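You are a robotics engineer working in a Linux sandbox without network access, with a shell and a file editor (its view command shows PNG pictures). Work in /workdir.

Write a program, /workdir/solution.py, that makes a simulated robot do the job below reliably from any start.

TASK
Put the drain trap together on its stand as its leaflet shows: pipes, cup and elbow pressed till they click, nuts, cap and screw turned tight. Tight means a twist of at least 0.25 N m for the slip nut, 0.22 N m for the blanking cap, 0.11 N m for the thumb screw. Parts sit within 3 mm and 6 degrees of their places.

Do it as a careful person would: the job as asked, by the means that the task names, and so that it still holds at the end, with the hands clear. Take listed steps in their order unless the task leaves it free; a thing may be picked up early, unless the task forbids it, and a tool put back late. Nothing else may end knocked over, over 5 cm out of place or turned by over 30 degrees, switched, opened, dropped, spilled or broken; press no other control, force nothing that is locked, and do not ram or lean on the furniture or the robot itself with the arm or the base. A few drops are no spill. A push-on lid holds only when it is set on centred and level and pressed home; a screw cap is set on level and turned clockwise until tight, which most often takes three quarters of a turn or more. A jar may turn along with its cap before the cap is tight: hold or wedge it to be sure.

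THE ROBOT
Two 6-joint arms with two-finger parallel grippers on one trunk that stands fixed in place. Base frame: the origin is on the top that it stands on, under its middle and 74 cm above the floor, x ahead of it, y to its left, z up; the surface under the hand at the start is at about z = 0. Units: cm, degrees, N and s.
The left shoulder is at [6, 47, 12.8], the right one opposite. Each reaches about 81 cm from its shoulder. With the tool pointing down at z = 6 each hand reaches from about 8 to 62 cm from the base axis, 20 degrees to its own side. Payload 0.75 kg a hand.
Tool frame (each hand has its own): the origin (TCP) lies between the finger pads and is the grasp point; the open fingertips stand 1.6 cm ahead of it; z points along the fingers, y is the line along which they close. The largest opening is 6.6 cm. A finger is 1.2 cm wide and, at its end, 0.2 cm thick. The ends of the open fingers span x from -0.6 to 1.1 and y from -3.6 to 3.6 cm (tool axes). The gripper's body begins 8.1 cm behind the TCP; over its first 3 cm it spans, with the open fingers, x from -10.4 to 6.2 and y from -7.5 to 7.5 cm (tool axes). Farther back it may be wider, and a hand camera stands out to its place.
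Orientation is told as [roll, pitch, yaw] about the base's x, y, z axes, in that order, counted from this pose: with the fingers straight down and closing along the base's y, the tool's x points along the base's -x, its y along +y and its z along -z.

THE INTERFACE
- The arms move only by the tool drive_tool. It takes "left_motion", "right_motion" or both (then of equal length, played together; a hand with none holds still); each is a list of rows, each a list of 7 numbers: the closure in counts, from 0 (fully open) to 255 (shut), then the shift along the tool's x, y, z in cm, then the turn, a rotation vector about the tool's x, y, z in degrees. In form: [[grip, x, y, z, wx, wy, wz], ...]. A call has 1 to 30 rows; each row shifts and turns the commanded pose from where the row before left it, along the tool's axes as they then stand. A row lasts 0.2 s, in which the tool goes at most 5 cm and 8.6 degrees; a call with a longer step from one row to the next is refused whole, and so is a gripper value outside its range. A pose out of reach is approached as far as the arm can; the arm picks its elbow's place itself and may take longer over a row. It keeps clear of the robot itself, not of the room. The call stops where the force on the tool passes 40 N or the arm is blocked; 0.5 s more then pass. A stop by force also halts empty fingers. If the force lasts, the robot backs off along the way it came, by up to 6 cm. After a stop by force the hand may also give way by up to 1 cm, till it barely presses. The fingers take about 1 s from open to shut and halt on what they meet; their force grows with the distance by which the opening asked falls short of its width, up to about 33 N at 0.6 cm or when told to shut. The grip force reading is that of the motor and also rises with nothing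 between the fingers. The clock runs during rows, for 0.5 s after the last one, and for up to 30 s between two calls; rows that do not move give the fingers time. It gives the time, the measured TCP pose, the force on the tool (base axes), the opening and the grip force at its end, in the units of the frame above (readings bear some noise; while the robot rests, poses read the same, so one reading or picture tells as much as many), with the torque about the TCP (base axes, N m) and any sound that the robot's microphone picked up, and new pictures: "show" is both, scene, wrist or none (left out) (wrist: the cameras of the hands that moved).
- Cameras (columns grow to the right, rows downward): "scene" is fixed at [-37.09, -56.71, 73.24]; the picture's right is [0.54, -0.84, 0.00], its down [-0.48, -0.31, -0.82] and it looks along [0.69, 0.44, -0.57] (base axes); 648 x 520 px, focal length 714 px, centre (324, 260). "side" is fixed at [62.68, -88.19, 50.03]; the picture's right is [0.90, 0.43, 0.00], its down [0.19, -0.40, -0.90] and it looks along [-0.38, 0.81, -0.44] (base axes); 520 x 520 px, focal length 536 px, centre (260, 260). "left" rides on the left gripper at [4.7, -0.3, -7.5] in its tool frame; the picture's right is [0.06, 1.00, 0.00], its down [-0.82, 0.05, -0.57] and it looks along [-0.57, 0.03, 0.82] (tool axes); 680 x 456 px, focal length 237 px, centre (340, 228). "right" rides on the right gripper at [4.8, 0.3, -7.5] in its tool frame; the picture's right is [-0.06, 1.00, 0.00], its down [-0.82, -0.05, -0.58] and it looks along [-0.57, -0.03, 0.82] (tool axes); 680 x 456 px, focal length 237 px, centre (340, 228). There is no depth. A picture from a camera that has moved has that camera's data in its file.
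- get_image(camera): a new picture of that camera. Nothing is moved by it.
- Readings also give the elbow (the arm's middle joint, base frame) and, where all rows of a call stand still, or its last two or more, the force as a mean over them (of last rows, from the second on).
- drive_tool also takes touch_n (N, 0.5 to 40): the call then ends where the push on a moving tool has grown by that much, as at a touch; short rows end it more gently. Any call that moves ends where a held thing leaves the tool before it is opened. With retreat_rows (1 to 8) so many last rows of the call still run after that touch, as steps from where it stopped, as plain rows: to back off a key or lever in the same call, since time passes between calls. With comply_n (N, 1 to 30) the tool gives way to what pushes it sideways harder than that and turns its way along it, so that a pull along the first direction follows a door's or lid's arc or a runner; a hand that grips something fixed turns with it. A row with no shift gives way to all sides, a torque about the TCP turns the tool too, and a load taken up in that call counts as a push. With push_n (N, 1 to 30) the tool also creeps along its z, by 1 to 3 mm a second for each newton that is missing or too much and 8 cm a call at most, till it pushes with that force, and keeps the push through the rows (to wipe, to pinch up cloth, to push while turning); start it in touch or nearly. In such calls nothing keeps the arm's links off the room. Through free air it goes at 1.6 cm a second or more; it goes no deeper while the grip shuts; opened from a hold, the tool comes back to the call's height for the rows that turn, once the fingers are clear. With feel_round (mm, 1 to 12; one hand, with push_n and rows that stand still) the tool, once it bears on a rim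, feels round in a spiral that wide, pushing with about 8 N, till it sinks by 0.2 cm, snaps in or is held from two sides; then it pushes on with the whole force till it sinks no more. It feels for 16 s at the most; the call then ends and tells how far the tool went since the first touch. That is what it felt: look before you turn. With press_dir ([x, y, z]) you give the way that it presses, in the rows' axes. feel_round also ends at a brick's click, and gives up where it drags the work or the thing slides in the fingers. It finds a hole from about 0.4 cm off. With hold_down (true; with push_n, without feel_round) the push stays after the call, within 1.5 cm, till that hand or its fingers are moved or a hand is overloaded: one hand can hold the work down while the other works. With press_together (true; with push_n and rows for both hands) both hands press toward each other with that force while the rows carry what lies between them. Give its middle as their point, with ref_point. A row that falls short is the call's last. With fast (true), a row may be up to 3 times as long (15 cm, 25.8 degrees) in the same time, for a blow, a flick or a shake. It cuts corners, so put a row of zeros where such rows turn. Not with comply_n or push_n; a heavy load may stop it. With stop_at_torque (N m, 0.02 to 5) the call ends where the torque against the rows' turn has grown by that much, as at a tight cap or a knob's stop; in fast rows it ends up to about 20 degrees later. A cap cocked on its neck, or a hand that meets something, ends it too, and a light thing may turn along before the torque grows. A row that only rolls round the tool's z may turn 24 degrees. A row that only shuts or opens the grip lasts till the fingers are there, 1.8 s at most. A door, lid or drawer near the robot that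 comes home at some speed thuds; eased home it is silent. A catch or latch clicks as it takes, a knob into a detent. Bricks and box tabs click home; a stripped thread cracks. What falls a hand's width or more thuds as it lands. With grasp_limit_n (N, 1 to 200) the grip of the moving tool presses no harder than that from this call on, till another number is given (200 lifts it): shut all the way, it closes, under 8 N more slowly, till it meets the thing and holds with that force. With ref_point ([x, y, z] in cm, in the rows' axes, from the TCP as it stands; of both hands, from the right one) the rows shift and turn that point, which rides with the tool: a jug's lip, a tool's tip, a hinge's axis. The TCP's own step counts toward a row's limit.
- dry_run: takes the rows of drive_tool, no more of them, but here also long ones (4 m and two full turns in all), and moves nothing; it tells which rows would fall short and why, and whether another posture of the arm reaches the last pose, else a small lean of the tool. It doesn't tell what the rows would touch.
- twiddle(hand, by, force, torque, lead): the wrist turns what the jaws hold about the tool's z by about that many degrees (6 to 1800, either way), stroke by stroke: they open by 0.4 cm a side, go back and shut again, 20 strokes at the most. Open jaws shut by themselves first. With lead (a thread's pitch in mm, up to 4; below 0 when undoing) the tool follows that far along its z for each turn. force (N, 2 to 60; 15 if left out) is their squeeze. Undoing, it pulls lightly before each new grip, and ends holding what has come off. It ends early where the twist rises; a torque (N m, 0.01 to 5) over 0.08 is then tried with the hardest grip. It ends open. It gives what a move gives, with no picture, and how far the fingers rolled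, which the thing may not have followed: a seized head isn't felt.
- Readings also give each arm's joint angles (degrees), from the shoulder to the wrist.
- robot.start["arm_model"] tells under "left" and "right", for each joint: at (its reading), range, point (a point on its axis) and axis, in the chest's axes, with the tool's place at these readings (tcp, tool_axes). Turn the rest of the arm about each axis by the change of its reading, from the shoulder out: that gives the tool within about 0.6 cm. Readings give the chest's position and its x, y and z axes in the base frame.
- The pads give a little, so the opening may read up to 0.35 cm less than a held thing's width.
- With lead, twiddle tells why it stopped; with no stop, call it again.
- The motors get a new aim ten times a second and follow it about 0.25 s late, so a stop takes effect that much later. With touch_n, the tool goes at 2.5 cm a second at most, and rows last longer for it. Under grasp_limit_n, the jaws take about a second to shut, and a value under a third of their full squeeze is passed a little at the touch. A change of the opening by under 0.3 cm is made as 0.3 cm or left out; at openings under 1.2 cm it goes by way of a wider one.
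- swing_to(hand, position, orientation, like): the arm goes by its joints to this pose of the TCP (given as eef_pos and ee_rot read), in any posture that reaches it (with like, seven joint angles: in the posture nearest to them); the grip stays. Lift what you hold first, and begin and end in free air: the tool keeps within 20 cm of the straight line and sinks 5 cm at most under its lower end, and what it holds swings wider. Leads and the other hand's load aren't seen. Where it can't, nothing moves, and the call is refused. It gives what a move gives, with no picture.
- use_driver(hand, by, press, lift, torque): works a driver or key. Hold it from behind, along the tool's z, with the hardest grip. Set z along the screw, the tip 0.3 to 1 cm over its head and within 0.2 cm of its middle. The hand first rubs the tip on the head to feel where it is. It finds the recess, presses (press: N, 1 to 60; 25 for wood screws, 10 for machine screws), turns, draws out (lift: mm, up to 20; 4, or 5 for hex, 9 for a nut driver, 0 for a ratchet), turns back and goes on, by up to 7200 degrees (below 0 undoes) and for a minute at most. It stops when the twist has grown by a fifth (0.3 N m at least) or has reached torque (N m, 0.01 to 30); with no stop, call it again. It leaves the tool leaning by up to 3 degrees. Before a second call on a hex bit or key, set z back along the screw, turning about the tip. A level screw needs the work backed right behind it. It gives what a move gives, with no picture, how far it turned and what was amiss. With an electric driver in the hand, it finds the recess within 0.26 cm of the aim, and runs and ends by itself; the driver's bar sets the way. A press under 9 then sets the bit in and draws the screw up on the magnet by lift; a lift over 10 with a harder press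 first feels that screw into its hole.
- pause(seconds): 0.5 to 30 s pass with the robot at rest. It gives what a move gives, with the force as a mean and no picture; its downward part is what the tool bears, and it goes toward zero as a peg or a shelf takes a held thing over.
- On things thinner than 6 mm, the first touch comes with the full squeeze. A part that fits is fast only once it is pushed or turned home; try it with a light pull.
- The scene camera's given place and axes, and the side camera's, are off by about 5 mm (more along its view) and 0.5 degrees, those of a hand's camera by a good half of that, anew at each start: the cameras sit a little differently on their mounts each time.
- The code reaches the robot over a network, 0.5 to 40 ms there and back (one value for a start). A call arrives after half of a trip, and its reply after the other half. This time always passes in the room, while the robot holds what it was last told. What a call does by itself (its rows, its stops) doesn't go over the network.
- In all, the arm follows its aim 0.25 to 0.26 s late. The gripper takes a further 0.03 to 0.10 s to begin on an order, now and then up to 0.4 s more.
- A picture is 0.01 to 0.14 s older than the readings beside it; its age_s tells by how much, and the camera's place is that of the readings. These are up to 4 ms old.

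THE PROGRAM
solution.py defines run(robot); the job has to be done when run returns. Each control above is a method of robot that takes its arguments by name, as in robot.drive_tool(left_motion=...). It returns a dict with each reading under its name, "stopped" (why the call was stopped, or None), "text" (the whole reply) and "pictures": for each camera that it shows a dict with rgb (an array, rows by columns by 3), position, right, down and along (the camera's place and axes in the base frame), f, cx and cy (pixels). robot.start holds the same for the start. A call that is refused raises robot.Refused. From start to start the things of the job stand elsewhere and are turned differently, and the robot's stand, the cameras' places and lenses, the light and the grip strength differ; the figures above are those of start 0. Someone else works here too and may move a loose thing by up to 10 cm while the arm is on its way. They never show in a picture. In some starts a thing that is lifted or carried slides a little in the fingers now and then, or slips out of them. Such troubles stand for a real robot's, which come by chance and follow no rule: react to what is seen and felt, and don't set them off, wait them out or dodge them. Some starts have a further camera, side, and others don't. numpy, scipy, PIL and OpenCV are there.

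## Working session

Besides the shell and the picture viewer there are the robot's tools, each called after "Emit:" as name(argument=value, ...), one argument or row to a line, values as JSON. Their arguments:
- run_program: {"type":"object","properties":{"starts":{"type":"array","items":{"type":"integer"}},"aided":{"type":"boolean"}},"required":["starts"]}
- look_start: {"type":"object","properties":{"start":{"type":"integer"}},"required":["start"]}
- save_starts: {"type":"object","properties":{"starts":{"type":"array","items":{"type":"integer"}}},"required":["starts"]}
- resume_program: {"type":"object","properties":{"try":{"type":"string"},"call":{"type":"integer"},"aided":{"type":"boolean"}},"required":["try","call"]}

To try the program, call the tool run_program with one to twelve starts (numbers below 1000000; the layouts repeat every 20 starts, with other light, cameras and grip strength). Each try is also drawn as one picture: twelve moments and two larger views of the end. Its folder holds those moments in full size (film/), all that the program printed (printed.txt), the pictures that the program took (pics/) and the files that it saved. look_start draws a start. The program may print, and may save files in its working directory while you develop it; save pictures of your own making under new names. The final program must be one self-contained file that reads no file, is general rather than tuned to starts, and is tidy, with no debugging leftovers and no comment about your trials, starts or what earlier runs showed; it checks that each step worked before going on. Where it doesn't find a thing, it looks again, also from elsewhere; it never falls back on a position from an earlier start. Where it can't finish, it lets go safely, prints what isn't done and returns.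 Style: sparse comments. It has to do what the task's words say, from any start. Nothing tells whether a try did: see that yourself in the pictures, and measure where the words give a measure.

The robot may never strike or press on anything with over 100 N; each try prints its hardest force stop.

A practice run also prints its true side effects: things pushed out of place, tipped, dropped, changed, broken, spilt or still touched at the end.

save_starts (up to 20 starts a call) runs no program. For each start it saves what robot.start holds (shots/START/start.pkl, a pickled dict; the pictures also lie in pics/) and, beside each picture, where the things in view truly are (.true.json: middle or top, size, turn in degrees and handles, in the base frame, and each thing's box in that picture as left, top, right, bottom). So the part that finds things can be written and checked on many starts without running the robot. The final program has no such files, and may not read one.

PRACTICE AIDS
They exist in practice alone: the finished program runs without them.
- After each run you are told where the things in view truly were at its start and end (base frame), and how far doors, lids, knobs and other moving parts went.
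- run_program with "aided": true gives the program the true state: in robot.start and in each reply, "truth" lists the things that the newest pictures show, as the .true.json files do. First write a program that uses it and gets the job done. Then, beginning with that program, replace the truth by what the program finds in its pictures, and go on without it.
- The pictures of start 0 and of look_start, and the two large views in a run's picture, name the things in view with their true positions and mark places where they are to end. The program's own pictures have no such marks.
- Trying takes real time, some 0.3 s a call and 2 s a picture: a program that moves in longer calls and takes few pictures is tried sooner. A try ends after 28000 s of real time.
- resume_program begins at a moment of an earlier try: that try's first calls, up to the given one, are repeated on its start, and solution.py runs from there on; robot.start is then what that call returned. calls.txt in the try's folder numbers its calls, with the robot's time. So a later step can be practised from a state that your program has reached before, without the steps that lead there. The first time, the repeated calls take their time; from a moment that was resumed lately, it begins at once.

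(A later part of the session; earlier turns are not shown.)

Emit:
run_program(
  starts=[20,21,24,25,26,27,28,29,30,31,38,39],
  aided=true,
)

```text
start 20: the program ran to its end; ended at 1332 s after 792 calls; force stops 5, the hardest at 40 N; side effects: tp screw is still touched; picture: runs/039_start20/film.png
truly, at the start (base frame, cm): pipe seal middle [23.8, 22.5, 2.1], turned -90.0 degrees; pipe seal middle [23.8, -33.5, 2.1], turned -90.0 degrees; branch washer middle [23.8, -25.5, 2.0], turned -90.0 degrees; waste gasket middle [23.8, 14.5, 2.0], turned -90.0 degrees; waste flange middle [32.3, 14.5, 1.7], turned -90.0 degrees; strainer dome middle [48.9, -24.4, 1.4], turned -94.0 degrees; long pipe middle [35.7, -2.6, 2.5], turned -34.0 degrees; short pipe middle [41.0, -20.2, 2.4], turned 111.0 degrees; slip nut middle [26.9, 29.7, 1.6], turned -83.0 degrees; slip nut middle [37.6, -43.5, 1.0], turned 170.0 degrees; outlet elbow middle [36.3, -31.3, 2.6], turned 111.0 degrees; blanking cap middle [47.3, 0.3, 1.0], turned 134.0 degrees; waste cup middle [51.1, 24.2, 3.2], turned -47.0 degrees; thumb screw middle [41.5, 5.9, 1.8], turned 85.0 degrees; trap stand middle [27.3, -5.5, 5.9], turned -90.0 degrees; trap parts board middle [32.3, -5.5, 1.1], turned -90.0 degrees
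truly, at the end (base frame, cm): pipe seal middle [27.0, -5.0, 11.2], turned 77.0 degrees; pipe seal middle [23.8, -33.5, 2.1], turned -90.0 degrees; branch washer middle [23.8, -25.5, 2.0], turned -90.0 degrees; waste gasket middle [27.1, -4.9, 20.1], turned -14.0 degrees; waste flange middle [2.0, -15.0, 0.8], turned -82.0 degrees; strainer dome middle [48.9, -24.4, 1.4], turned -94.0 degrees; long pipe middle [27.0, -4.9, 13.0], turned -162.0 degrees; short pipe middle [40.9, -20.2, 2.4], turned 119.0 degrees; slip nut middle [27.0, -4.9, 10.9], turned 121.0 degrees; slip nut middle [37.6, -43.5, 1.0], turned 170.0 degrees; outlet elbow middle [36.3, -31.4, 2.6], turned 111.0 degrees; blanking cap middle [47.3, 0.3, 1.0], turned 134.0 degrees; waste cup middle [27.0, -4.9, 18.0], turned -46.0 degrees; thumb screw middle [33.5, 3.4, 6.8], turned 99.0 degrees; trap parts board middle [32.2, -5.6, 1.1], turned -90.0 degrees; trap stand middle [27.0, -5.9, 5.9], turned -89.0 degrees
Trouble: the waste flange does not lie as it did.
Trouble: the left arm was stopped on its way: stopped in row 14 (left hand): the force on the tool passed its limit at 40 N (the readings are from after the stop); the commanded pose is now the measured one.
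Trouble: the hand is held off the thumb screw.
Trouble: the thumb screw is not to be seen.
TIMEOUT; open: ['branch washer', 'short pipe', 'blanking cap', 'pipe seal', 'slip nut', 'outlet elbow', 'thumb screw', 'strainer dome']

start 21: the program ran to its end; ended at 1333 s after 908 calls; force stops 1, the hardest at 40 N; side effects: tp cup on the floor; picture: runs/039_start21/film.png
truly, at the start (base frame, cm): pipe seal middle [28.8, 22.5, 2.1], turned -90.0 degrees; pipe seal middle [28.8, -33.5, 2.1], turned -90.0 degrees; branch washer middle [28.8, -25.5, 2.0], turned -90.0 degrees; waste gasket middle [28.8, 14.5, 2.0], turned -90.0 degrees; waste flange middle [44.6, 0.2, 1.7], turned -168.0 degrees; strainer dome middle [37.2, -20.4, 2.8], turned 83.0 degrees; long pipe middle [53.8, 8.9, 1.5], turned -94.0 degrees; short pipe middle [52.5, -15.2, 1.9], turned 0.0 degrees; slip nut middle [39.5, 26.4, 1.9], turned 143.0 degrees; slip nut middle [49.0, -31.9, 1.9], turned 40.0 degrees; outlet elbow middle [44.7, -41.1, 2.1], turned -172.0 degrees; blanking cap middle [49.6, -21.6, 1.9], turned 12.0 degrees; waste cup middle [53.4, 26.8, 2.4], turned -110.0 degrees; thumb screw middle [36.2, 9.3, 1.8], turned 137.0 degrees; trap stand middle [32.3, -5.5, 5.9], turned -90.0 degrees; trap parts board middle [37.3, -5.5, 1.1], turned -90.0 degrees
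truly, at the end (base frame, cm): pipe seal middle [29.0, 22.5, 2.1], turned -90.0 degrees; pipe seal middle [28.9, -33.5, 2.1], turned -90.0 degrees; branch washer middle [28.9, -25.5, 2.0], turned -90.0 degrees; waste gasket middle [41.4, -2.0, 1.1], turned -90.0 degrees; waste flange middle [43.7, -11.5, 1.7], turned -68.0 degrees; strainer dome middle [37.3, -20.4, 2.8], turned 83.0 degrees; long pipe middle [32.3, -4.3, 13.1], turned -113.0 degrees; short pipe middle [52.6, -15.2, 1.9], turned 0.0 degrees; slip nut middle [39.7, 26.4, 1.9], turned 143.0 degrees; slip nut middle [49.1, -31.9, 1.9], turned 40.0 degrees; outlet elbow middle [44.8, -41.1, 2.1], turned -173.0 degrees; blanking cap middle [49.7, -21.6, 1.9], turned 12.0 degrees; waste cup middle [-68.2, 43.1, -71.6], turned -17.0 degrees; thumb screw middle [36.3, 9.3, 1.8], turned 137.0 degrees; trap leaflet middle [66.8, 37.1, 13.3], turned -90.0 degrees; filter leaflet middle [66.7, -7.0, 13.3], turned -90.0 degrees
Trouble: the long pipe does not lie as it did.
Trouble: out of reach.
Trouble: out of reach.
Trouble: out of reach.
Trouble: the waste cup does not click home.
TIMEOUT; open: ['branch washer', 'short pipe', 'blanking cap', 'pipe seal', 'pipe seal', 'slip nut', 'slip nut', 'waste cup', 'outlet elbow', 'waste gasket', 'waste flange', 'thumb screw', 'strainer dome']

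start 24: the program ran to its end; ended at 1332 s after 842 calls; force stops 0; side effects: none; picture: runs/039_start24/film.png
truly, at the start (base frame, cm): pipe seal middle [28.8, 22.5, 2.1], turned -90.0 degrees; pipe seal middle [28.8, -33.5, 2.1], turned -90.0 degrees; branch washer middle [28.8, -25.5, 2.0], turned -90.0 degrees; waste gasket middle [28.8, 14.5, 2.0], turned -90.0 degrees; waste flange middle [37.3, 12.1, 1.7], turned 139.0 degrees; strainer dome middle [53.4, -8.7, 1.4], turned -98.0 degrees; long pipe middle [55.8, 7.8, 1.5], turned 14.0 degrees; short pipe middle [52.2, -26.9, 2.1], turned 0.0 degrees; slip nut middle [26.7, 29.0, 1.8], turned -179.0 degrees; slip nut middle [38.0, -40.8, 1.6], turned 95.0 degrees; outlet elbow middle [47.0, -37.3, 2.6], turned 46.0 degrees; blanking cap middle [46.6, -18.7, 1.9], turned -159.0 degrees; waste cup middle [36.0, 21.2, 3.0], turned 10.0 degrees; thumb screw middle [47.5, 1.3, 1.8], turned 153.0 degrees; trap stand middle [32.3, -5.5, 5.9], turned -90.0 degrees; trap parts board middle [37.3, -5.5, 1.1], turned -90.0 degrees
truly, at the end (base frame, cm): pipe seal middle [32.3, -4.5, 11.2], turned -17.0 degrees; pipe seal middle [28.8, -33.5, 2.1], turned -90.0 degrees; branch washer middle [28.8, -25.5, 2.0], turned -90.0 degrees; waste gasket middle [28.8, 14.5, 2.0], turned -90.0 degrees; waste flange middle [37.3, 12.1, 1.7], turned 139.0 degrees; strainer dome middle [53.4, -8.7, 1.4], turned -98.0 degrees; long pipe middle [32.3, -4.5, 13.0], turned 135.0 degrees; short pipe middle [52.2, -26.9, 2.1], turned 0.0 degrees; slip nut middle [32.3, -4.5, 10.9], turned -24.0 degrees; slip nut middle [38.0, -40.8, 1.6], turned 95.0 degrees; outlet elbow middle [47.0, -37.3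, 2.6], turned 46.0 degrees; blanking cap middle [46.6, -18.7, 1.9], turned -159.0 degrees; waste cup middle [19.6, -3.5, 2.4], turned 16.0 degrees; thumb screw middle [47.5, 1.3, 1.8], turned 153.0 degrees; trap leaflet middle [66.7, 36.2, 13.3], turned -90.0 degrees
Trouble: the slip nut does not come down tight.
Trouble: the hand is held off the waste cup.
Trouble: the hand is held off the waste cup.
Trouble: the hand is held off the waste cup.
Trouble: the hand is held off the waste cup.
Trouble: the hand is held off the waste cup.
Trouble: the waste cup does not lie as it did.
Trouble: the hand is held off the waste cup.
Trouble: the hand is held off the waste cup.
Trouble: the hand is held off the waste cup.
Trouble: the waste cup does not lie as it did.
TIMEOUT; open: ['branch washer', 'short pipe', 'blanking cap', 'pipe seal', 'slip nut', 'waste cup', 'outlet elbow', 'waste gasket', 'waste flange', 'thumb screw', 'strainer dome']

start 25: the program ran to its end; ended at 1331 s after 974 calls; force stops 0; side effects: none; picture: runs/039_start25/film.png
truly, at the start (base frame, cm): pipe seal middle [28.8, 27.5, 2.1], turned -90.0 degrees; pipe seal middle [28.8, -28.5, 2.1], turned -90.0 degrees; branch washer middle [28.8, -20.5, 2.0], turned -90.0 degrees; waste gasket middle [28.8, 19.5, 2.0], turned -90.0 degrees; waste flange middle [51.1, -4.9, 1.4], turned 178.0 degrees; strainer dome middle [53.8, -17.0, 1.9], turned 14.0 degrees; long pipe middle [35.4, 18.8, 2.4], turned 165.0 degrees; short pipe middle [44.6, -14.3, 2.4], turned -101.0 degrees; slip nut middle [42.7, 29.9, 1.9], turned 100.0 degrees; slip nut middle [37.3, -28.5, 1.9], turned -90.0 degrees; outlet elbow middle [48.9, -34.4, 2.5], turned -114.0 degrees; blanking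 cap middle [47.8, -20.7, 1.9], turned 140.0 degrees; waste cup middle [53.5, 31.8, 2.3], turned -179.0 degrees; thumb screw middle [53.9, 3.4, 0.9], turned 166.0 degrees; yellow t-shirt middle [36.9, -55.7, 3.7], its own corners (two of the hem, then the upper outer ends) [[37.3, -63.6, 0.6], [36.5, -56.4, 0.6], [46.7, -50.8, 0.6], [29.2, -61.2, 0.6]], the middle of its top edge [39.2, -47.3, 1.0], 21% lying open; washing basket middle [37.8, -56.0, 4.0], turned 0.0 degrees
truly, at the end (base frame, cm): pipe seal middle [28.8, 27.5, 2.1], turned -90.0 degrees; pipe seal middle [28.8, -28.5, 2.1], turned -90.0 degrees; branch washer middle [28.8, -20.5, 2.0], turned -90.0 degrees; waste gasket middle [32.2, 0.4, 20.2], turned 72.0 degrees; waste flange middle [32.3, 0.5, 19.9], turned -77.0 degrees; strainer dome middle [53.8, -17.0, 1.9], turned 14.0 degrees; long pipe middle [32.3, 0.5, 13.1], turned -141.0 degrees; short pipe middle [44.6, -14.3, 2.4], turned -113.0 degrees; slip nut middle [42.7, 29.9, 1.9], turned 100.0 degrees; slip nut middle [37.3, -28.5, 1.9], turned -90.0 degrees; outlet elbow middle [48.9, -34.4, 2.5], turned -114.0 degrees; blanking cap middle [47.8, -20.7, 1.9], turned 140.0 degrees; waste cup middle [32.3, 0.5, 18.2], turned 157.0 degrees; thumb screw middle [32.3, 0.5, 20.4], turned -138.0 degrees; trap stand middle [32.3, -0.5, 5.9], turned -90.0 degrees; trap parts board middle [37.3, -0.5, 1.1], turned -90.0 degrees
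Trouble: the waste cup does not find its way in.
Trouble: the waste cup does not find its way in.
Trouble: the waste cup does not find its way in.
Trouble: the waste cup does not find its way in.
Trouble: the thumb screw does not go in.
TIMEOUT; open: ['branch washer', 'short pipe', 'blanking cap', 'pipe seal', 'pipe seal', 'slip nut', 'slip nut', 'outlet elbow', 'strainer dome']

start 26: the program ran to its end; ended at 1183 s after 817 calls; force stops 1, the hardest at 40 N; side effects: none; picture: runs/039_start26/film.png
truly, at the start (base frame, cm): pipe seal middle [28.8, 32.5, 2.1], turned -90.0 degrees; pipe seal middle [28.8, -23.5, 2.1], turned -90.0 degrees; branch washer middle [28.8, -15.5, 2.0], turned -90.0 degrees; waste gasket middle [28.8, 24.5, 2.0], turned -90.0 degrees; waste flange middle [36.4, 21.4, 1.7], turned -85.0 degrees; strainer dome middle [43.0, -11.1, 2.8], turned 32.0 degrees; long pipe middle [47.4, 11.8, 2.4], turned -177.0 degrees; short pipe middle [43.1, 2.3, 2.5], turned -146.0 degrees; slip nut middle [31.7, 45.6, 1.0], turned -87.0 degrees; slip nut middle [34.5, -33.6, 1.0], turned -167.0 degrees; outlet elbow middle [53.1, -22.8, 1.9], turned 59.0 degrees; blanking cap middle [51.3, -9.8, 1.5], turned -127.0 degrees; waste cup middle [44.0, 48.1, 2.1], turned -170.0 degrees; thumb screw middle [43.3, 18.8, 1.8], turned -138.0 degrees; yellow t-shirt middle [36.9, -50.7, 3.7], its own corners (two of the hem, then the upper outer ends) [[37.3, -58.6, 0.6], [36.5, -51.4, 0.6], [46.7, -45.8, 0.6], [29.2, -56.2, 0.6]], the middle of its top edge [39.2, -42.3, 1.0], 21% lying open; washing basket middle [37.8, -51.0, 4.0], turned 0.0 degrees
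truly, at the end (base frame, cm): pipe seal middle [32.2, 5.7, 11.2], turned 120.0 degrees; pipe seal middle [28.8, -23.5, 2.1], turned -90.0 degrees; branch washer middle [28.8, -15.5, 2.0], turned -90.0 degrees; waste gasket middle [32.1, 5.6, 20.1], turned 108.0 degrees; waste flange middle [32.2, 5.6, 19.8], turned 20.0 degrees; strainer dome middle [32.2, 5.6, 21.2], turned 108.0 degrees; long pipe middle [32.2, 5.6, 13.0], turned 170.0 degrees; short pipe middle [43.1, 2.3, 2.5], turned -146.0 degrees; slip nut middle [32.2, 5.6, 10.9], turned 116.0 degrees; slip nut middle [34.5, -33.6, 1.0], turned -167.0 degrees; outlet elbow middle [53.1, -22.8, 1.9], turned 59.0 degrees; blanking cap middle [51.3, -9.8, 1.5], turned -127.0 degrees; waste cup middle [32.2, 5.6, 18.0], turned -163.0 degrees; yellow t-shirt middle [36.9, -50.7, 3.7], its own corners (two of the hem, then the upper outer ends) [[37.3, -58.6, 0.6], [36.5, -51.4, 0.6], [46.7, -45.8, 0.6], [29.2, -56.2, 0.6]], the middle of its top edge [39.2, -42.3, 1.0], 21% lying open; washing basket middle [37.8, -51.0, 4.0], turned 0.0 degrees; tap leaflet middle [66.7, -40.4, 13.3], turned -90.0 degrees

start 27: the program ran to its end; ended at 1332 s after 691 calls; force stops 1, the hardest at 40 N; side effects: none; picture: runs/039_start27/film.png
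truly, at the start (base frame, cm): pipe seal middle [28.8, 22.5, 2.1], turned -90.0 degrees; pipe seal middle [28.8, -33.5, 2.1], turned -90.0 degrees; branch washer middle [28.8, -25.5, 2.0], turned -90.0 degrees; waste gasket middle [28.8, 14.5, 2.0], turned -90.0 degrees; waste flange middle [43.3, -4.3, 1.7], turned -171.0 degrees; strainer dome middle [44.8, -18.3, 2.8], turned 20.0 degrees; long pipe middle [53.3, 6.4, 2.4], turned -180.0 degrees; short pipe middle [43.8, 4.1, 2.4], turned 128.0 degrees; slip nut middle [33.2, 31.7, 1.0], turned -68.0 degrees; slip nut middle [42.3, -34.3, 1.9], turned 93.0 degrees; outlet elbow middle [53.8, -34.3, 1.7], turned -81.0 degrees; blanking cap middle [53.2, -25.6, 1.0], turned -178.0 degrees; waste cup middle [48.1, 19.3, 3.0], turned -54.0 degrees; thumb screw middle [53.0, -10.5, 0.9], turned 35.0 degrees; trap stand middle [32.3, -5.5, 5.9], turned -90.0 degrees; trap parts board middle [37.3, -5.5, 1.1], turned -90.0 degrees
truly, at the end (base frame, cm): pipe seal middle [28.8, 22.5, 2.1], turned -90.0 degrees; pipe seal middle [28.8, -33.5, 2.1], turned -90.0 degrees; branch washer middle [28.8, -25.5, 2.0], turned -90.0 degrees; waste gasket middle [17.4, -3.5, 0.2], turned -151.0 degrees; waste flange middle [43.3, -4.3, 1.7], turned -171.0 degrees; strainer dome middle [44.8, -18.3, 2.8], turned 20.0 degrees; long pipe middle [32.3, -4.5, 13.0], turned 152.0 degrees; short pipe middle [43.8, 4.1, 2.4], turned 131.0 degrees; slip nut middle [33.2, 31.7, 1.0], turned -68.0 degrees; slip nut middle [42.3, -34.3, 1.9], turned 93.0 degrees; outlet elbow middle [53.8, -34.3, 1.7], turned -81.0 degrees; blanking cap middle [53.2, -25.6, 1.0], turned -178.0 degrees; waste cup middle [32.3, -4.5, 18.0], turned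 -126.0 degrees; thumb screw middle [53.0, -10.5, 0.9], turned 35.0 degrees; trap stand middle [32.3, -5.5, 5.9], turned -90.0 degrees; trap parts board middle [37.3, -5.5, 1.1], turned -90.0 degrees
Trouble: the hand is held off the long pipe.
Trouble: the long pipe is not to be seen.
Trouble: out of reach.
Trouble: the long pipe is not to be seen.
Trouble: out of reach.
Trouble: the long pipe is not to be seen.
Trouble: the long pipe is not to be seen.
Trouble: out of reach.
Trouble: the long pipe is not to be seen.
Trouble: the hand is held off the waste cup.
Trouble: the hand is held off the waste gasket.
Trouble: the hand is held off the waste gasket.
Trouble: out of reach.
Trouble: the hand is held off the waste gasket.
TIMEOUT; open: ['branch washer', 'short pipe', 'blanking cap', 'pipe seal', 'pipe seal', 'slip nut', 'slip nut', 'outlet elbow', 'waste gasket', 'waste flange', 'thumb screw', 'strainer dome']

start 28: the program ran to its end; ended at 1331 s after 698 calls; force stops 1, the hardest at 40 N; side effects: tp tail is still touched; picture: runs/039_start28/film.png
truly, at the start (base frame, cm): pipe seal middle [28.8, 22.5, 2.1], turned -90.0 degrees; pipe seal middle [28.8, -33.5, 2.1], turned -90.0 degrees; branch washer middle [28.8, -25.5, 2.0], turned -90.0 degrees; waste gasket middle [28.8, 14.5, 2.0], turned -90.0 degrees; waste flange middle [47.6, -13.3, 1.7], turned 148.0 degrees; strainer dome middle [41.9, 6.4, 2.8], turned 126.0 degrees; long pipe middle [43.7, -0.3, 2.4], turned -157.0 degrees; short pipe middle [54.0, -4.6, 1.6], turned -44.0 degrees; slip nut middle [36.1, 26.0, 1.9], turned -25.0 degrees; slip nut middle [39.8, -30.7, 1.9], turned -169.0 degrees; outlet elbow middle [35.8, -42.3, 1.7], turned -136.0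 degrees; blanking cap middle [34.9, -21.8, 1.9], turned 40.0 degrees; waste cup middle [47.3, 35.7, 2.1], turned 145.0 degrees; thumb screw middle [55.8, -28.9, 0.9], turned 176.0 degrees; trap stand middle [32.3, -5.5, 5.9], turned -90.0 degrees; trap parts board middle [37.3, -5.5, 1.1], turned -90.0 degrees
truly, at the end (base frame, cm): pipe seal middle [28.8, 22.5, 2.1], turned -90.0 degrees; pipe seal middle [28.8, -33.5, 2.1], turned -90.0 degrees; branch washer middle [28.8, -25.5, 2.0], turned -90.0 degrees; waste gasket middle [28.8, 14.5, 2.0], turned -90.0 degrees; waste flange middle [47.6, -13.3, 1.7], turned 148.0 degrees; strainer dome middle [41.9, 6.5, 2.8], turned 125.0 degrees; long pipe middle [38.8, -2.1, 14.5], turned -145.0 degrees; short pipe middle [54.0, -4.6, 1.6], turned -44.0 degrees; slip nut middle [36.1, 26.0, 1.9], turned -25.0 degrees; slip nut middle [39.8, -30.7, 1.9], turned -169.0 degrees; outlet elbow middle [35.8, -42.3, 1.7], turned -136.0 degrees; blanking cap middle [34.9, -21.8, 1.9], turned 40.0 degrees; waste cup middle [47.3, 35.7, 2.1], turned 145.0 degrees; thumb screw middle [55.8, -28.9, 0.9], turned 176.0 degrees; trap stand middle [32.3, -5.5, 5.9], turned -90.0 degrees; trap parts board middle [37.3, -5.5, 1.1], turned -90.0 degrees
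Trouble: the long pipe has slid in the fingers.
Trouble: the long pipe has slid in the fingers.
Trouble: the long pipe has slid in the fingers.
Trouble: the long pipe does not lie as it did.
Trouble: the hand is held off the long pipe.
Trouble: the long pipe is not to be seen.
Trouble: the long pipe does not lie as it did.
Trouble: the long pipe is not to be seen.
Trouble: out of reach.
Trouble: the hand is held off the long pipe.
Trouble: out of reach.
TIMEOUT; open: ['branch washer', 'long pipe', 'short pipe', 'blanking cap', 'pipe seal', 'pipe seal', 'slip nut', 'slip nut', 'waste cup', 'outlet elbow', 'waste gasket', 'waste flange', 'thumb screw', 'strainer dome']

start 29: the program ran to its end; ended at 788 s after 357 calls; force stops 0; side effects: none; picture: runs/039_start29/film.png
truly, at the start (base frame, cm): pipe seal middle [28.8, 22.5, 2.1], turned -90.0 degrees; pipe seal middle [28.8, -33.5, 2.1], turned -90.0 degrees; branch washer middle [28.8, -25.5, 2.0], turned -90.0 degrees; waste gasket middle [28.8, 14.5, 2.0], turned -90.0 degrees; waste flange middle [45.5, 6.0, 1.7], turned 20.0 degrees; strainer dome middle [49.0, -16.5, 2.8], turned 101.0 degrees; long pipe middle [53.4, -7.2, 1.5], turned -70.0 degrees; short pipe middle [43.8, -28.6, 2.4], turned -176.0 degrees; slip nut middle [35.1, 28.2, 1.9], turned 103.0 degrees; slip nut middle [39.4, -38.3, 1.9], turned 154.0 degrees; outlet elbow middle [47.2, -36.9, 2.6], turned -147.0 degrees; blanking cap middle [51.9, -25.9, 1.4], turned -80.0 degrees; waste cup middle [48.9, 31.1, 2.3], turned -2.0 degrees; thumb screw middle [46.0, 12.2, 1.8], turned -139.0 degrees; trap stand middle [32.3, -5.5, 5.9], turned -90.0 degrees; trap parts board middle [37.3, -5.5, 1.1], turned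 -90.0 degrees
truly, at the end (base frame, cm): pipe seal middle [28.8, 22.5, 2.1], turned -90.0 degrees; pipe seal middle [28.8, -33.5, 2.1], turned -90.0 degrees; branch washer middle [28.8, -25.5, 2.0], turned -90.0 degrees; waste gasket middle [28.8, 14.5, 2.0], turned -90.0 degrees; waste flange middle [45.5, 6.0, 1.7], turned 20.0 degrees; strainer dome middle [49.0, -16.5, 2.8], turned 101.0 degrees; long pipe middle [38.8, 21.6, 2.5], turned 17.0 degrees; short pipe middle [43.8, -28.6, 2.4], turned -176.0 degrees; slip nut middle [35.1, 28.2, 1.9], turned 103.0 degrees; slip nut middle [39.4, -38.3, 1.9], turned 154.0 degrees; outlet elbow middle [47.2, -36.9, 2.6], turned -147.0 degrees; blanking cap middle [51.9, -25.9, 1.4], turned -80.0 degrees; waste cup middle [48.9, 31.1, 2.3], turned -2.0 degrees; thumb screw middle [46.0, 12.2, 1.8], turned -139.0 degrees; yellow t-shirt middle [36.9, -60.7, 3.7], its own corners (two of the hem, then the upper outer ends) [[37.3, -68.6, 0.6], [36.5, -61.4, 0.6], [46.7, -55.8, 0.6], [29.2, -66.2, 0.6]], the middle of its top edge [39.2, -52.3, 1.0], 21% lying open; washing basket middle [37.8, -61.0, 4.0], turned 0.0 degrees
Trouble: the hand is held off the long pipe.
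Trouble: the hand is held off the long pipe.
Trouble: the hand is held off the long pipe.
Trouble: the hand is held off the long pipe.
Trouble: the hand is held off the long pipe.
Trouble: the hand is held off the long pipe.
Trouble: the hand is held off the long pipe.
Trouble: the hand is held off the long pipe.
Trouble: the hand is held off the long pipe.
Trouble: the hand is held off the long pipe.
Trouble: the hand is held off the long pipe.
Trouble: the long pipe is not to be seen.
Trouble: the hand is held off the long pipe.
STOPPED the hand is held off the long pipe

start 30: the program ran to its end; ended at 1331 s after 917 calls; force stops 2, the hardest at 40 N; side effects: none; picture: runs/039_start30/film.png
truly, at the start (base frame, cm): pipe seal middle [28.8, 32.5, 2.1], turned -90.0 degrees; pipe seal middle [28.8, -23.5, 2.1], turned -90.0 degrees; branch washer middle [28.8, -15.5, 2.0], turned -90.0 degrees; waste gasket middle [28.8, 24.5, 2.0], turned -90.0 degrees; waste flange middle [37.3, 24.5, 1.7], turned -90.0 degrees; strainer dome middle [52.2, 9.2, 1.9], turned 101.0 degrees; long pipe middle [40.9, 8.8, 2.4], turned 153.0 degrees; short pipe middle [49.0, -9.5, 2.4], turned 56.0 degrees; slip nut middle [30.4, 45.3, 1.0], turned 117.0 degrees; slip nut middle [40.0, -33.6, 1.0], turned -137.0 degrees; outlet elbow middle [50.6, -32.3, 1.7], turned -46.0 degrees; blanking cap middle [51.0, -16.0, 1.6], turned -4.0 degrees; waste cup middle [45.7, 41.0, 2.3], turned -175.0 degrees; thumb screw middle [52.7, 24.7, 0.9], turned -109.0 degrees; trap stand middle [32.3, 4.5, 5.9], turned -90.0 degrees; trap parts board middle [37.3, 4.5, 1.1], turned -90.0 degrees
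truly, at the end (base frame, cm): pipe seal middle [32.9, 6.5, 11.2], turned 137.0 degrees; pipe seal middle [28.8, -23.4, 2.1], turned -90.0 degrees; branch washer middle [28.8, -15.4, 2.0], turned -90.0 degrees; waste gasket middle [32.9, 6.5, 20.1], turned 3.0 degrees; waste flange middle [32.9, 6.5, 19.8], turned -133.0 degrees; strainer dome middle [52.2, 9.2, 1.9], turned 101.0 degrees; long pipe middle [32.9, 6.5, 13.0], turned 156.0 degrees; short pipe middle [49.0, -9.4, 2.5], turned 8.0 degrees; slip nut middle [32.9, 6.5, 10.9], turned 179.0 degrees; slip nut middle [40.0, -33.6, 1.0], turned -137.0 degrees; outlet elbow middle [50.6, -32.3, 1.7], turned -46.0 degrees; blanking cap middle [51.0, -15.9, 1.6], turned -5.0 degrees; waste cup middle [32.9, 6.5, 18.0], turned -55.0 degrees; thumb screw middle [43.4, -9.1, 3.0], turned -95.0 degrees; trap parts board middle [37.3, 4.7, 1.1], turned -90.0 degrees; trap stand middle [33.0, 5.5, 5.9], turned -86.0 degrees
Trouble: the hand is held off the long pipe.
Trouble: the thumb screw is not to be seen.
Trouble: the hand is held off the thumb screw.
Trouble: the fingers missed the thumb screw.
Trouble: there is no free spot for the thumb screw.
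Trouble: the fingers missed the thumb screw.
Trouble: the thumb screw has slipped out of the fingers.
Trouble: the thumb screw does not lie as it did.
TIMEOUT; open: ['branch washer', 'short pipe', 'blanking cap', 'pipe seal', 'slip nut', 'outlet elbow', 'thumb screw', 'strainer dome']

start 31: the program ran to its end; ended at 1322 s after 955 calls; force stops 3, the hardest at 40 N; side effects: none; picture: runs/039_start31/film.png
truly, at the start (base frame, cm): pipe seal middle [23.8, 22.5, 2.1], turned -90.0 degrees; pipe seal middle [23.8, -33.5, 2.1], turned -90.0 degrees; branch washer middle [23.8, -25.5, 2.0], turned -90.0 degrees; waste gasket middle [23.8, 14.5, 2.0], turned -90.0 degrees; waste flange middle [45.8, 8.6, 1.5], turned -3.0 degrees; strainer dome middle [48.3, -4.8, 1.9], turned 104.0 degrees; long pipe middle [48.0, 0.9, 1.6], turned -7.0 degrees; short pipe middle [33.6, -23.7, 2.4], turned 153.0 degrees; slip nut middle [32.5, 34.8, 1.0], turned 28.0 degrees; slip nut middle [31.1, -40.1, 1.8], turned 104.0 degrees; outlet elbow middle [38.4, -36.7, 2.6], turned 41.0 degrees; blanking cap middle [47.4, -19.3, 1.0], turned 46.0 degrees; waste cup middle [43.8, 17.4, 3.0], turned 95.0 degrees; thumb screw middle [49.0, -13.2, 0.9], turned -19.0 degrees; trap stand middle [27.3, -5.5, 5.9], turned -90.0 degrees; trap parts board middle [32.3, -5.5, 1.1], turned -90.0 degrees
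truly, at the end (base frame, cm): pipe seal middle [23.8, 22.5, 2.1], turned -90.0 degrees; pipe seal middle [23.8, -33.5, 2.1], turned -90.0 degrees; branch washer middle [23.8, -25.5, 2.0], turned -90.0 degrees; waste gasket middle [27.2, -4.5, 20.1], turned 56.0 degrees; waste flange middle [27.2, -4.5, 19.8], turned 70.0 degrees; strainer dome middle [27.2, -4.5, 21.2], turned 134.0 degrees; long pipe middle [27.2, -4.5, 13.0], turned 80.0 degrees; short pipe middle [33.6, -23.7, 2.4], turned 154.0 degrees; slip nut middle [32.5, 34.8, 1.0], turned 28.0 degrees; slip nut middle [31.1, -40.1, 1.8], turned 104.0 degrees; outlet elbow middle [38.4, -36.7, 2.6], turned 41.0 degrees; blanking cap middle [47.4, -19.3, 1.0], turned 46.0 degrees; waste cup middle [27.2, -4.5, 18.0], turned 106.0 degrees; thumb screw middle [27.2, -4.5, 20.3], turned 86.0 degrees; yellow t-shirt middle [31.9, -60.7, 3.7], its own corners (two of the hem, then the upper outer ends) [[32.3, -68.6, 0.6], [31.5, -61.4, 0.6], [41.7, -55.8, 0.6], [24.2, -66.2, 0.6]], the middle of its top edge [34.2, -52.3, 1.0], 21% lying open; washing basket middle [32.8, -61.0, 4.0], turned 0.0 degrees
Trouble: the waste flange does not lie as it did.
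Trouble: the left arm was stopped on its way: stopped in row 23 (left hand): the arm was blocked (upper arm on something outside); the commanded pose is now the measured one.
Trouble: the right arm was stopped on its way: stopped in row 7 (right hand): the force on the tool passed its limit at 40 N (the readings are from after the stop) (hand on the other arm); the commanded pose is now the measured one.

start 38: the program ran to its end; ended at 1288 s after 568 calls; force stops 0; side effects: none; picture: runs/039_start38/film.png
truly, at the start (base frame, cm): pipe seal middle [28.8, 32.5, 2.1], turned -90.0 degrees; pipe seal middle [28.8, -23.5, 2.1], turned -90.0 degrees; branch washer middle [28.8, -15.5, 2.0], turned -90.0 degrees; waste gasket middle [28.8, 24.5, 2.0], turned -90.0 degrees; waste flange middle [43.6, 2.5, 1.7], turned 154.0 degrees; strainer dome middle [41.5, -5.1, 2.8], turned 123.0 degrees; long pipe middle [53.9, 12.5, 1.6], turned 30.0 degrees; short pipe middle [55.7, 0.9, 1.5], turned 1.0 degrees; slip nut middle [37.3, 32.5, 1.9], turned -90.0 degrees; slip nut middle [39.4, -31.7, 1.5], turned 160.0 degrees; outlet elbow middle [48.3, -26.5, 2.6], turned -136.0 degrees; blanking cap middle [40.6, -11.8, 1.9], turned 123.0 degrees; waste cup middle [49.9, 26.5, 3.0], turned -164.0 degrees; thumb screw middle [54.2, -5.3, 0.9], turned -127.0 degrees; yellow t-shirt middle [36.9, -50.7, 3.7], its own corners (two of the hem, then the upper outer ends) [[37.3, -58.6, 0.6], [36.5, -51.4, 0.6], [46.7, -45.8, 0.6], [29.2, -56.2, 0.6]], the middle of its top edge [39.2, -42.3, 1.0], 21% lying open; washing basket middle [37.8, -51.0, 4.0], turned 0.0 degrees
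truly, at the end (base frame, cm): pipe seal middle [28.8, 32.5, 2.1], turned -90.0 degrees; pipe seal middle [28.8, -23.5, 2.1], turned -90.0 degrees; branch washer middle [28.8, -15.6, 2.0], turned -90.0 degrees; waste gasket middle [28.8, 24.5, 2.0], turned -90.0 degrees; waste flange middle [43.6, 2.5, 1.7], turned 154.0 degrees; strainer dome middle [41.5, -5.1, 2.8], turned 123.0 degrees; long pipe middle [36.1, -16.0, 2.5], turned 83.0 degrees; short pipe middle [55.7, 0.9, 1.5], turned 1.0 degrees; slip nut middle [37.3, 32.5, 1.9], turned -90.0 degrees; slip nut middle [39.4, -31.7, 1.5], turned 160.0 degrees; outlet elbow middle [48.3, -26.5, 2.6], turned -136.0 degrees; blanking cap middle [41.8, -11.7, 1.9], turned 130.0 degrees; waste cup middle [49.9, 26.5, 3.0], turned -164.0 degrees; thumb screw middle [54.2, -5.3, 0.9], turned -127.0 degrees; yellow t-shirt middle [36.9, -50.7, 3.7], its own corners (two of the hem, then the upper outer ends) [[37.3, -58.6, 0.6], [36.5, -51.4, 0.6], [46.7, -45.8, 0.6], [29.2, -56.2, 0.6]], the middle of its top edge [39.2, -42.3, 1.0], 21% lying open; washing basket middle [37.8, -51.0, 4.0], turned 0.0 degrees
Trouble: out of reach.
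Trouble: out of reach.
Trouble: out of reach.
Trouble: the hand is held off the long pipe.
Trouble: the hand is held off the long pipe.
Trouble: the hand is held off the long pipe.
Trouble: the hand is held off the long pipe.
Trouble: the hand is held off the long pipe.
Trouble: the hand is held off the long pipe.
Trouble: the hand is held off the long pipe.
Trouble: the hand is held off the long pipe.
Trouble: the hand is held off the long pipe.
Trouble: the hand is held off the long pipe.
STOPPED the hand is held off the long pipe

start 39: the program ran to its end; ended at 1333 s after 948 calls; force stops 1, the hardest at 56 N; side effects: none; picture: runs/039_start39/film.png
truly, at the start (base frame, cm): pipe seal middle [28.8, 32.5, 2.1], turned -90.0 degrees; pipe seal middle [28.8, -23.5, 2.1], turned -90.0 degrees; branch washer middle [28.8, -15.5, 2.0], turned -90.0 degrees; waste gasket middle [28.8, 24.5, 2.0], turned -90.0 degrees; waste flange middle [47.5, 19.2, 1.7], turned 179.0 degrees; strainer dome middle [41.8, -4.5, 2.8], turned -113.0 degrees; long pipe middle [54.5, 8.4, 1.5], turned 18.0 degrees; short pipe middle [53.4, -17.7, 1.5], turned 134.0 degrees; slip nut middle [48.4, 36.8, 1.9], turned -116.0 degrees; slip nut middle [33.1, -30.5, 1.7], turned 16.0 degrees; outlet elbow middle [44.7, -28.3, 2.6], turned -166.0 degrees; blanking cap middle [42.4, -11.1, 1.9], turned -14.0 degrees; waste cup middle [49.0, 28.6, 3.0], turned -118.0 degrees; thumb screw middle [54.5, -10.9, 0.9], turned -31.0 degrees; trap stand middle [32.3, 4.5, 5.9], turned -90.0 degrees; trap parts board middle [37.3, 4.5, 1.1], turned -90.0 degrees
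truly, at the end (base frame, cm): pipe seal middle [28.8, 32.5, 2.1], turned -90.0 degrees; pipe seal middle [28.8, -23.5, 2.1], turned -90.0 degrees; branch washer middle [28.8, -15.5, 2.0], turned -90.0 degrees; waste gasket middle [42.7, 16.1, 1.1], turned 33.0 degrees; waste flange middle [47.5, 19.2, 1.7], turned 179.0 degrees; strainer dome middle [41.8, -4.5, 2.8], turned -113.0 degrees; long pipe middle [32.2, 5.6, 13.0], turned -106.0 degrees; short pipe middle [53.4, -17.7, 1.5], turned 134.0 degrees; slip nut middle [48.4, 36.8, 1.9], turned -116.0 degrees; slip nut middle [33.1, -30.5, 1.7], turned 16.0 degrees; outlet elbow middle [44.7, -28.3, 2.6], turned -166.0 degrees; blanking cap middle [42.4, -11.1, 1.9], turned -14.0 degrees; waste cup middle [32.2, 5.6, 18.0], turned 40.0 degrees; thumb screw middle [54.5, -10.9, 0.9], turned -31.0 degrees; trap stand middle [32.2, 4.6, 5.9], turned -90.0 degrees; trap parts board middle [37.3, 4.5, 1.1], turned -90.0 degrees
Trouble: the waste gasket has slipped out of the fingers.
Trouble: the waste gasket does not lie in the middle.
TIMEOUT; open: ['branch washer', 'short pipe', 'blanking cap', 'pipe seal', 'pipe seal', 'slip nut', 'slip nut', 'outlet elbow', 'waste flange', 'thumb screw', 'strainer dome']
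```

```bash
cd /workdir; grep -vE "^#[0-9]+ (spot|TRUE found|pegged|down)" runs/039_start29/log.txt | cut -c1-230 | sed -n 1,45p
```

```text
#74 watch left long pipe sure 0.73 score 0.61 n178 [ 0.05  0.27 -0.03] [-0.8 -0.3  0.3]
#74 confirm 2.63 1.63
#76 watch left long pipe sure 0.65 score 0.57 n187 [-0.   -0.04 -0.09] [ 0.6  0.2 -0.4]
#76 confirm -9.92 -9.69
#78 grab 0.10 3.00 3.20 F 28.2 0.0
#80 hold left long pipe sure 0.62 score 0.56 n158 [ 0.05  0.01 -0.  ] [ 0.  -0.   0.1] wide 0.56
#80 flipped 0.56 0.35
#80 options inf 2.12 inf
#80 exchange 3.78 9
#82 hold left long pipe sure 0.88 score 0.70 n158 [ 0.01 -0.   -0.  ] [-0. -0. -0.] wide 0.70
#82 flipped 0.70 0.45
   #83 t170 drive_tool : right hand out of reach, approached as far as the arm can: row 27 (row 27: the arm would meet the robot's body; short by 0.8 cm and 1.0 degrees)
   #85 t172 drive_tool : right hand out of reach, approached as far as the arm can: row 3 (row 3: the arm would meet the robot's body; short by 0.6 cm and 1.0 degrees)
#87 watch right long pipe sure 0.70 score 0.56 n105 [-0.04 -0.14 -0.18] [-0.7  0.2 -0.7]
#91 watch right long pipe sure 0.63 score 0.41 n27 [-0.04 -0.01 -0.06] [ 1.  -0.6  0.2]
#92 TRUE TROUBLE the hand is held off the long pipe long pipe [-4.3 15.7  8.6] tilt 70 yaw 11.00 believed [-4.24 15.57  9.11] tilt 70
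#96 options inf 2.12 inf
#96 exchange 4.15 12
#98 hold left long pipe sure 0.61 score 0.62 n158 [0.   0.   0.01] [-0.   0.1 -0. ] wide 0.62
#98 flipped 0.62 0.34
#103 watch right long pipe sure 0.70 score 0.63 n144 [-0.14  0.11 -0.44] [-0.2  0.1  0.4]
#107 watch right long pipe sure 0.69 score 0.66 n157 [-0.05  0.06 -0.13] [-0.   0.   0.1]
#108 TRUE TROUBLE the hand is held off the long pipe long pipe [11.6  6.8 12.5] tilt 71 yaw 71.00 believed [11.69  6.81 13.13] tilt 70
#111 options inf 2.12 inf
#111 exchange 3.65 6
#113 hold left long pipe sure 0.62 score 0.55 n160 [ 0.01 -0.01 -0.02] [ 0.1 -0.   0.1] wide 0.55
#113 flipped 0.55 0.35
#118 watch right long pipe sure 0.67 score 0.61 n160 [ 0.62 -0.17 -0.5 ] [-6.3 -6.7 -8.2]
#122 watch right long pipe sure 0.68 score 0.56 n176 [-0.3   0.23  0.01] [4.2 3.8 4.5]
#123 TRUE TROUBLE the hand is held off the long pipe long pipe [7.  7.4 8.6] tilt 66 yaw 45.00 believed [7.04 7.4  8.98] tilt 65
#130 hold left long pipe sure 0.57 score 0.68 n160 [-0.01  0.   -0.01] [-0.1 -0.1 -0.1] wide 0.68
#130 flipped 0.68 0.43
#134 watch left long pipe sure 0.56 score 0.69 n177 [-0.19 -0.    0.09] [-0.3  0.4  0.1]
#137 watch left long pipe sure 0.66 score 0.62 n186 [-0.01  0.05 -0.05] [ 0.1 -0.   0.2]
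#137 confirm 28.26 27.95
#139 watch left long pipe sure 0.69 score 0.60 n209 [-0.    0.03  0.04] [ 0.3 -0.  -0.1]
#139 confirm 25.28 24.96
#141 grab 0.08 3.00 3.20 F 27.8 0.1
#143 hold left long pipe sure 0.65 score 0.67 n187 [-0.01  0.02 -0.07] [ 0.  -0.2 -0.1] wide 0.67
#143 flipped 0.67 0.42
#143 options inf 2.13 inf
#143 exchange 3.61 7
#145 hold left long pipe sure 0.68 score 0.67 n187 [-0.01 -0.    0.01] [-0.  -0.1  0. ] wide 0.67
#145 flipped 0.67 0.45
#149 watch right long pipe sure 0.66 score 0.64 n168 [-0.03  0.13 -0.25] [-0.   0.5  0.3]
```

```bash
cd /workdir; cat runs/039_start*/log.txt | grep "^   #" | sed -E 's/^ +#[0-9]+ t[0-9]+ //; s/[-0-9.]+/N/g' | cut -c1-200 | sort | uniq -c | sort -rn | head -30
```

```text
    281 drive_tool : right hand out of reach, approached as far as the arm can: row N (row N: the arm would meet the robot's body; short by N cm and N degrees)
    195 drive_tool : right hand out of reach, approached as far as the arm can: row N (row N: joint N at its end (N is at the shoulder); short by N cm and N degrees)
    128 drive_tool : hardest press of base, trunk or arm so far: N N
    123 drive_tool : heard: snap
    108 drive_tool : heard: pop
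     40 drive_tool : left hand out of reach, approached as far as the arm can: row N (row N: the arm would meet the robot's body; short by N cm and N degrees)
     25 drive_tool : right hand out of reach, approached as far as the arm can: row N (row N: the arm is stretched; short by N cm and N degrees)
     24 drive_tool : left hand out of reach, approached as far as the arm can: row N (row N: joint N at its end (N is at the shoulder); short by N cm and N degrees)
     21 drive_tool : left hand out of reach, approached as far as the arm can: row N (row N: the arm is stretched; short by N cm and N degrees)
     12 drive_tool : stopped in row N (left hand): the force on the tool passed its limit at N N (the readings are from after the stop)
      7 drive_tool : the left upper arm leant on something, up to N N | hardest press of base, trunk or arm so far: N N
      7 drive_tool : left hand out of reach, approached as far as the arm can: row N (row N: the arm would meet the other arm; short by N cm and N degrees)
      6 drive_tool : right hand out of reach, approached as far as the arm can: row N (row N: the arm would meet the other arm; short by N cm and N degrees)
      5 drive_tool : right hand out of reach, approached as far as the arm can: row N (row N: joint N, N at its end (N is at the shoulder); short by N cm and N degrees)
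      4 drive_tool : stopped in row N (left hand): the torque grew by the amount asked
      4 drive_tool : heard: thud
      3 swing_to : hardest press of base, trunk or arm so far: N N
      3 drive_tool : the right forearm leant on something, up to N N
      3 drive_tool : stopped in row N (right hand): the torque grew by the amount asked
      3 drive_tool : right hand out of reach, approached as far as the arm can: row N (row N: joint N, N at its end (N is at the shoulder); short by N cm and N degrees) | the right forearm leant on something,
      2 drive_tool : right hand out of reach, approached as far as the arm can: row N (row N: the arm would meet the other arm; short by N cm and N degrees) | the right forearm leant on something, up to N N
      1 drive_tool : the right wrist leant on something, up to N N
      1 drive_tool : the left upper arm leant on something, up to N N | hardest press of base, trunk or arm so far: N N | stopped in row N (right hand): the force on the tool passed its limit at N N (the read
      1 drive_tool : the left upper arm leant on something, up to N N | hardest press of base, trunk or arm so far: N N | stopped in row N (left hand): the arm was blocked (upper arm on something outside)
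      1 drive_tool : stopped in row N (right hand): the held thing left the tool
      1 drive_tool : stopped in row N (left hand): the arm was blocked (arm near the robot's body)
      1 drive_tool : right hand out of reach, approached as far as the arm can: row N (row N: the arm would meet the robot's body; short by N cm and N degrees) | stopped in row N (right hand): the arm was blo
      1 drive_tool : right hand out of reach, approached as far as the arm can: row N (row N: the arm can't take that pose from this posture; short by N cm and N degrees)
      1 drive_tool : right hand out of reach, approached as far as the arm can: row N (row N: joint N at its end (N is at the shoulder); short by N cm and N degrees) | stopped in row N (right hand): the force
      1 drive_tool : left hand out of reach, approached as far as the arm can: row N (row N: the arm would meet the robot's body; short by N cm and N degrees) | stopped in row N (left hand): the arm was block
```

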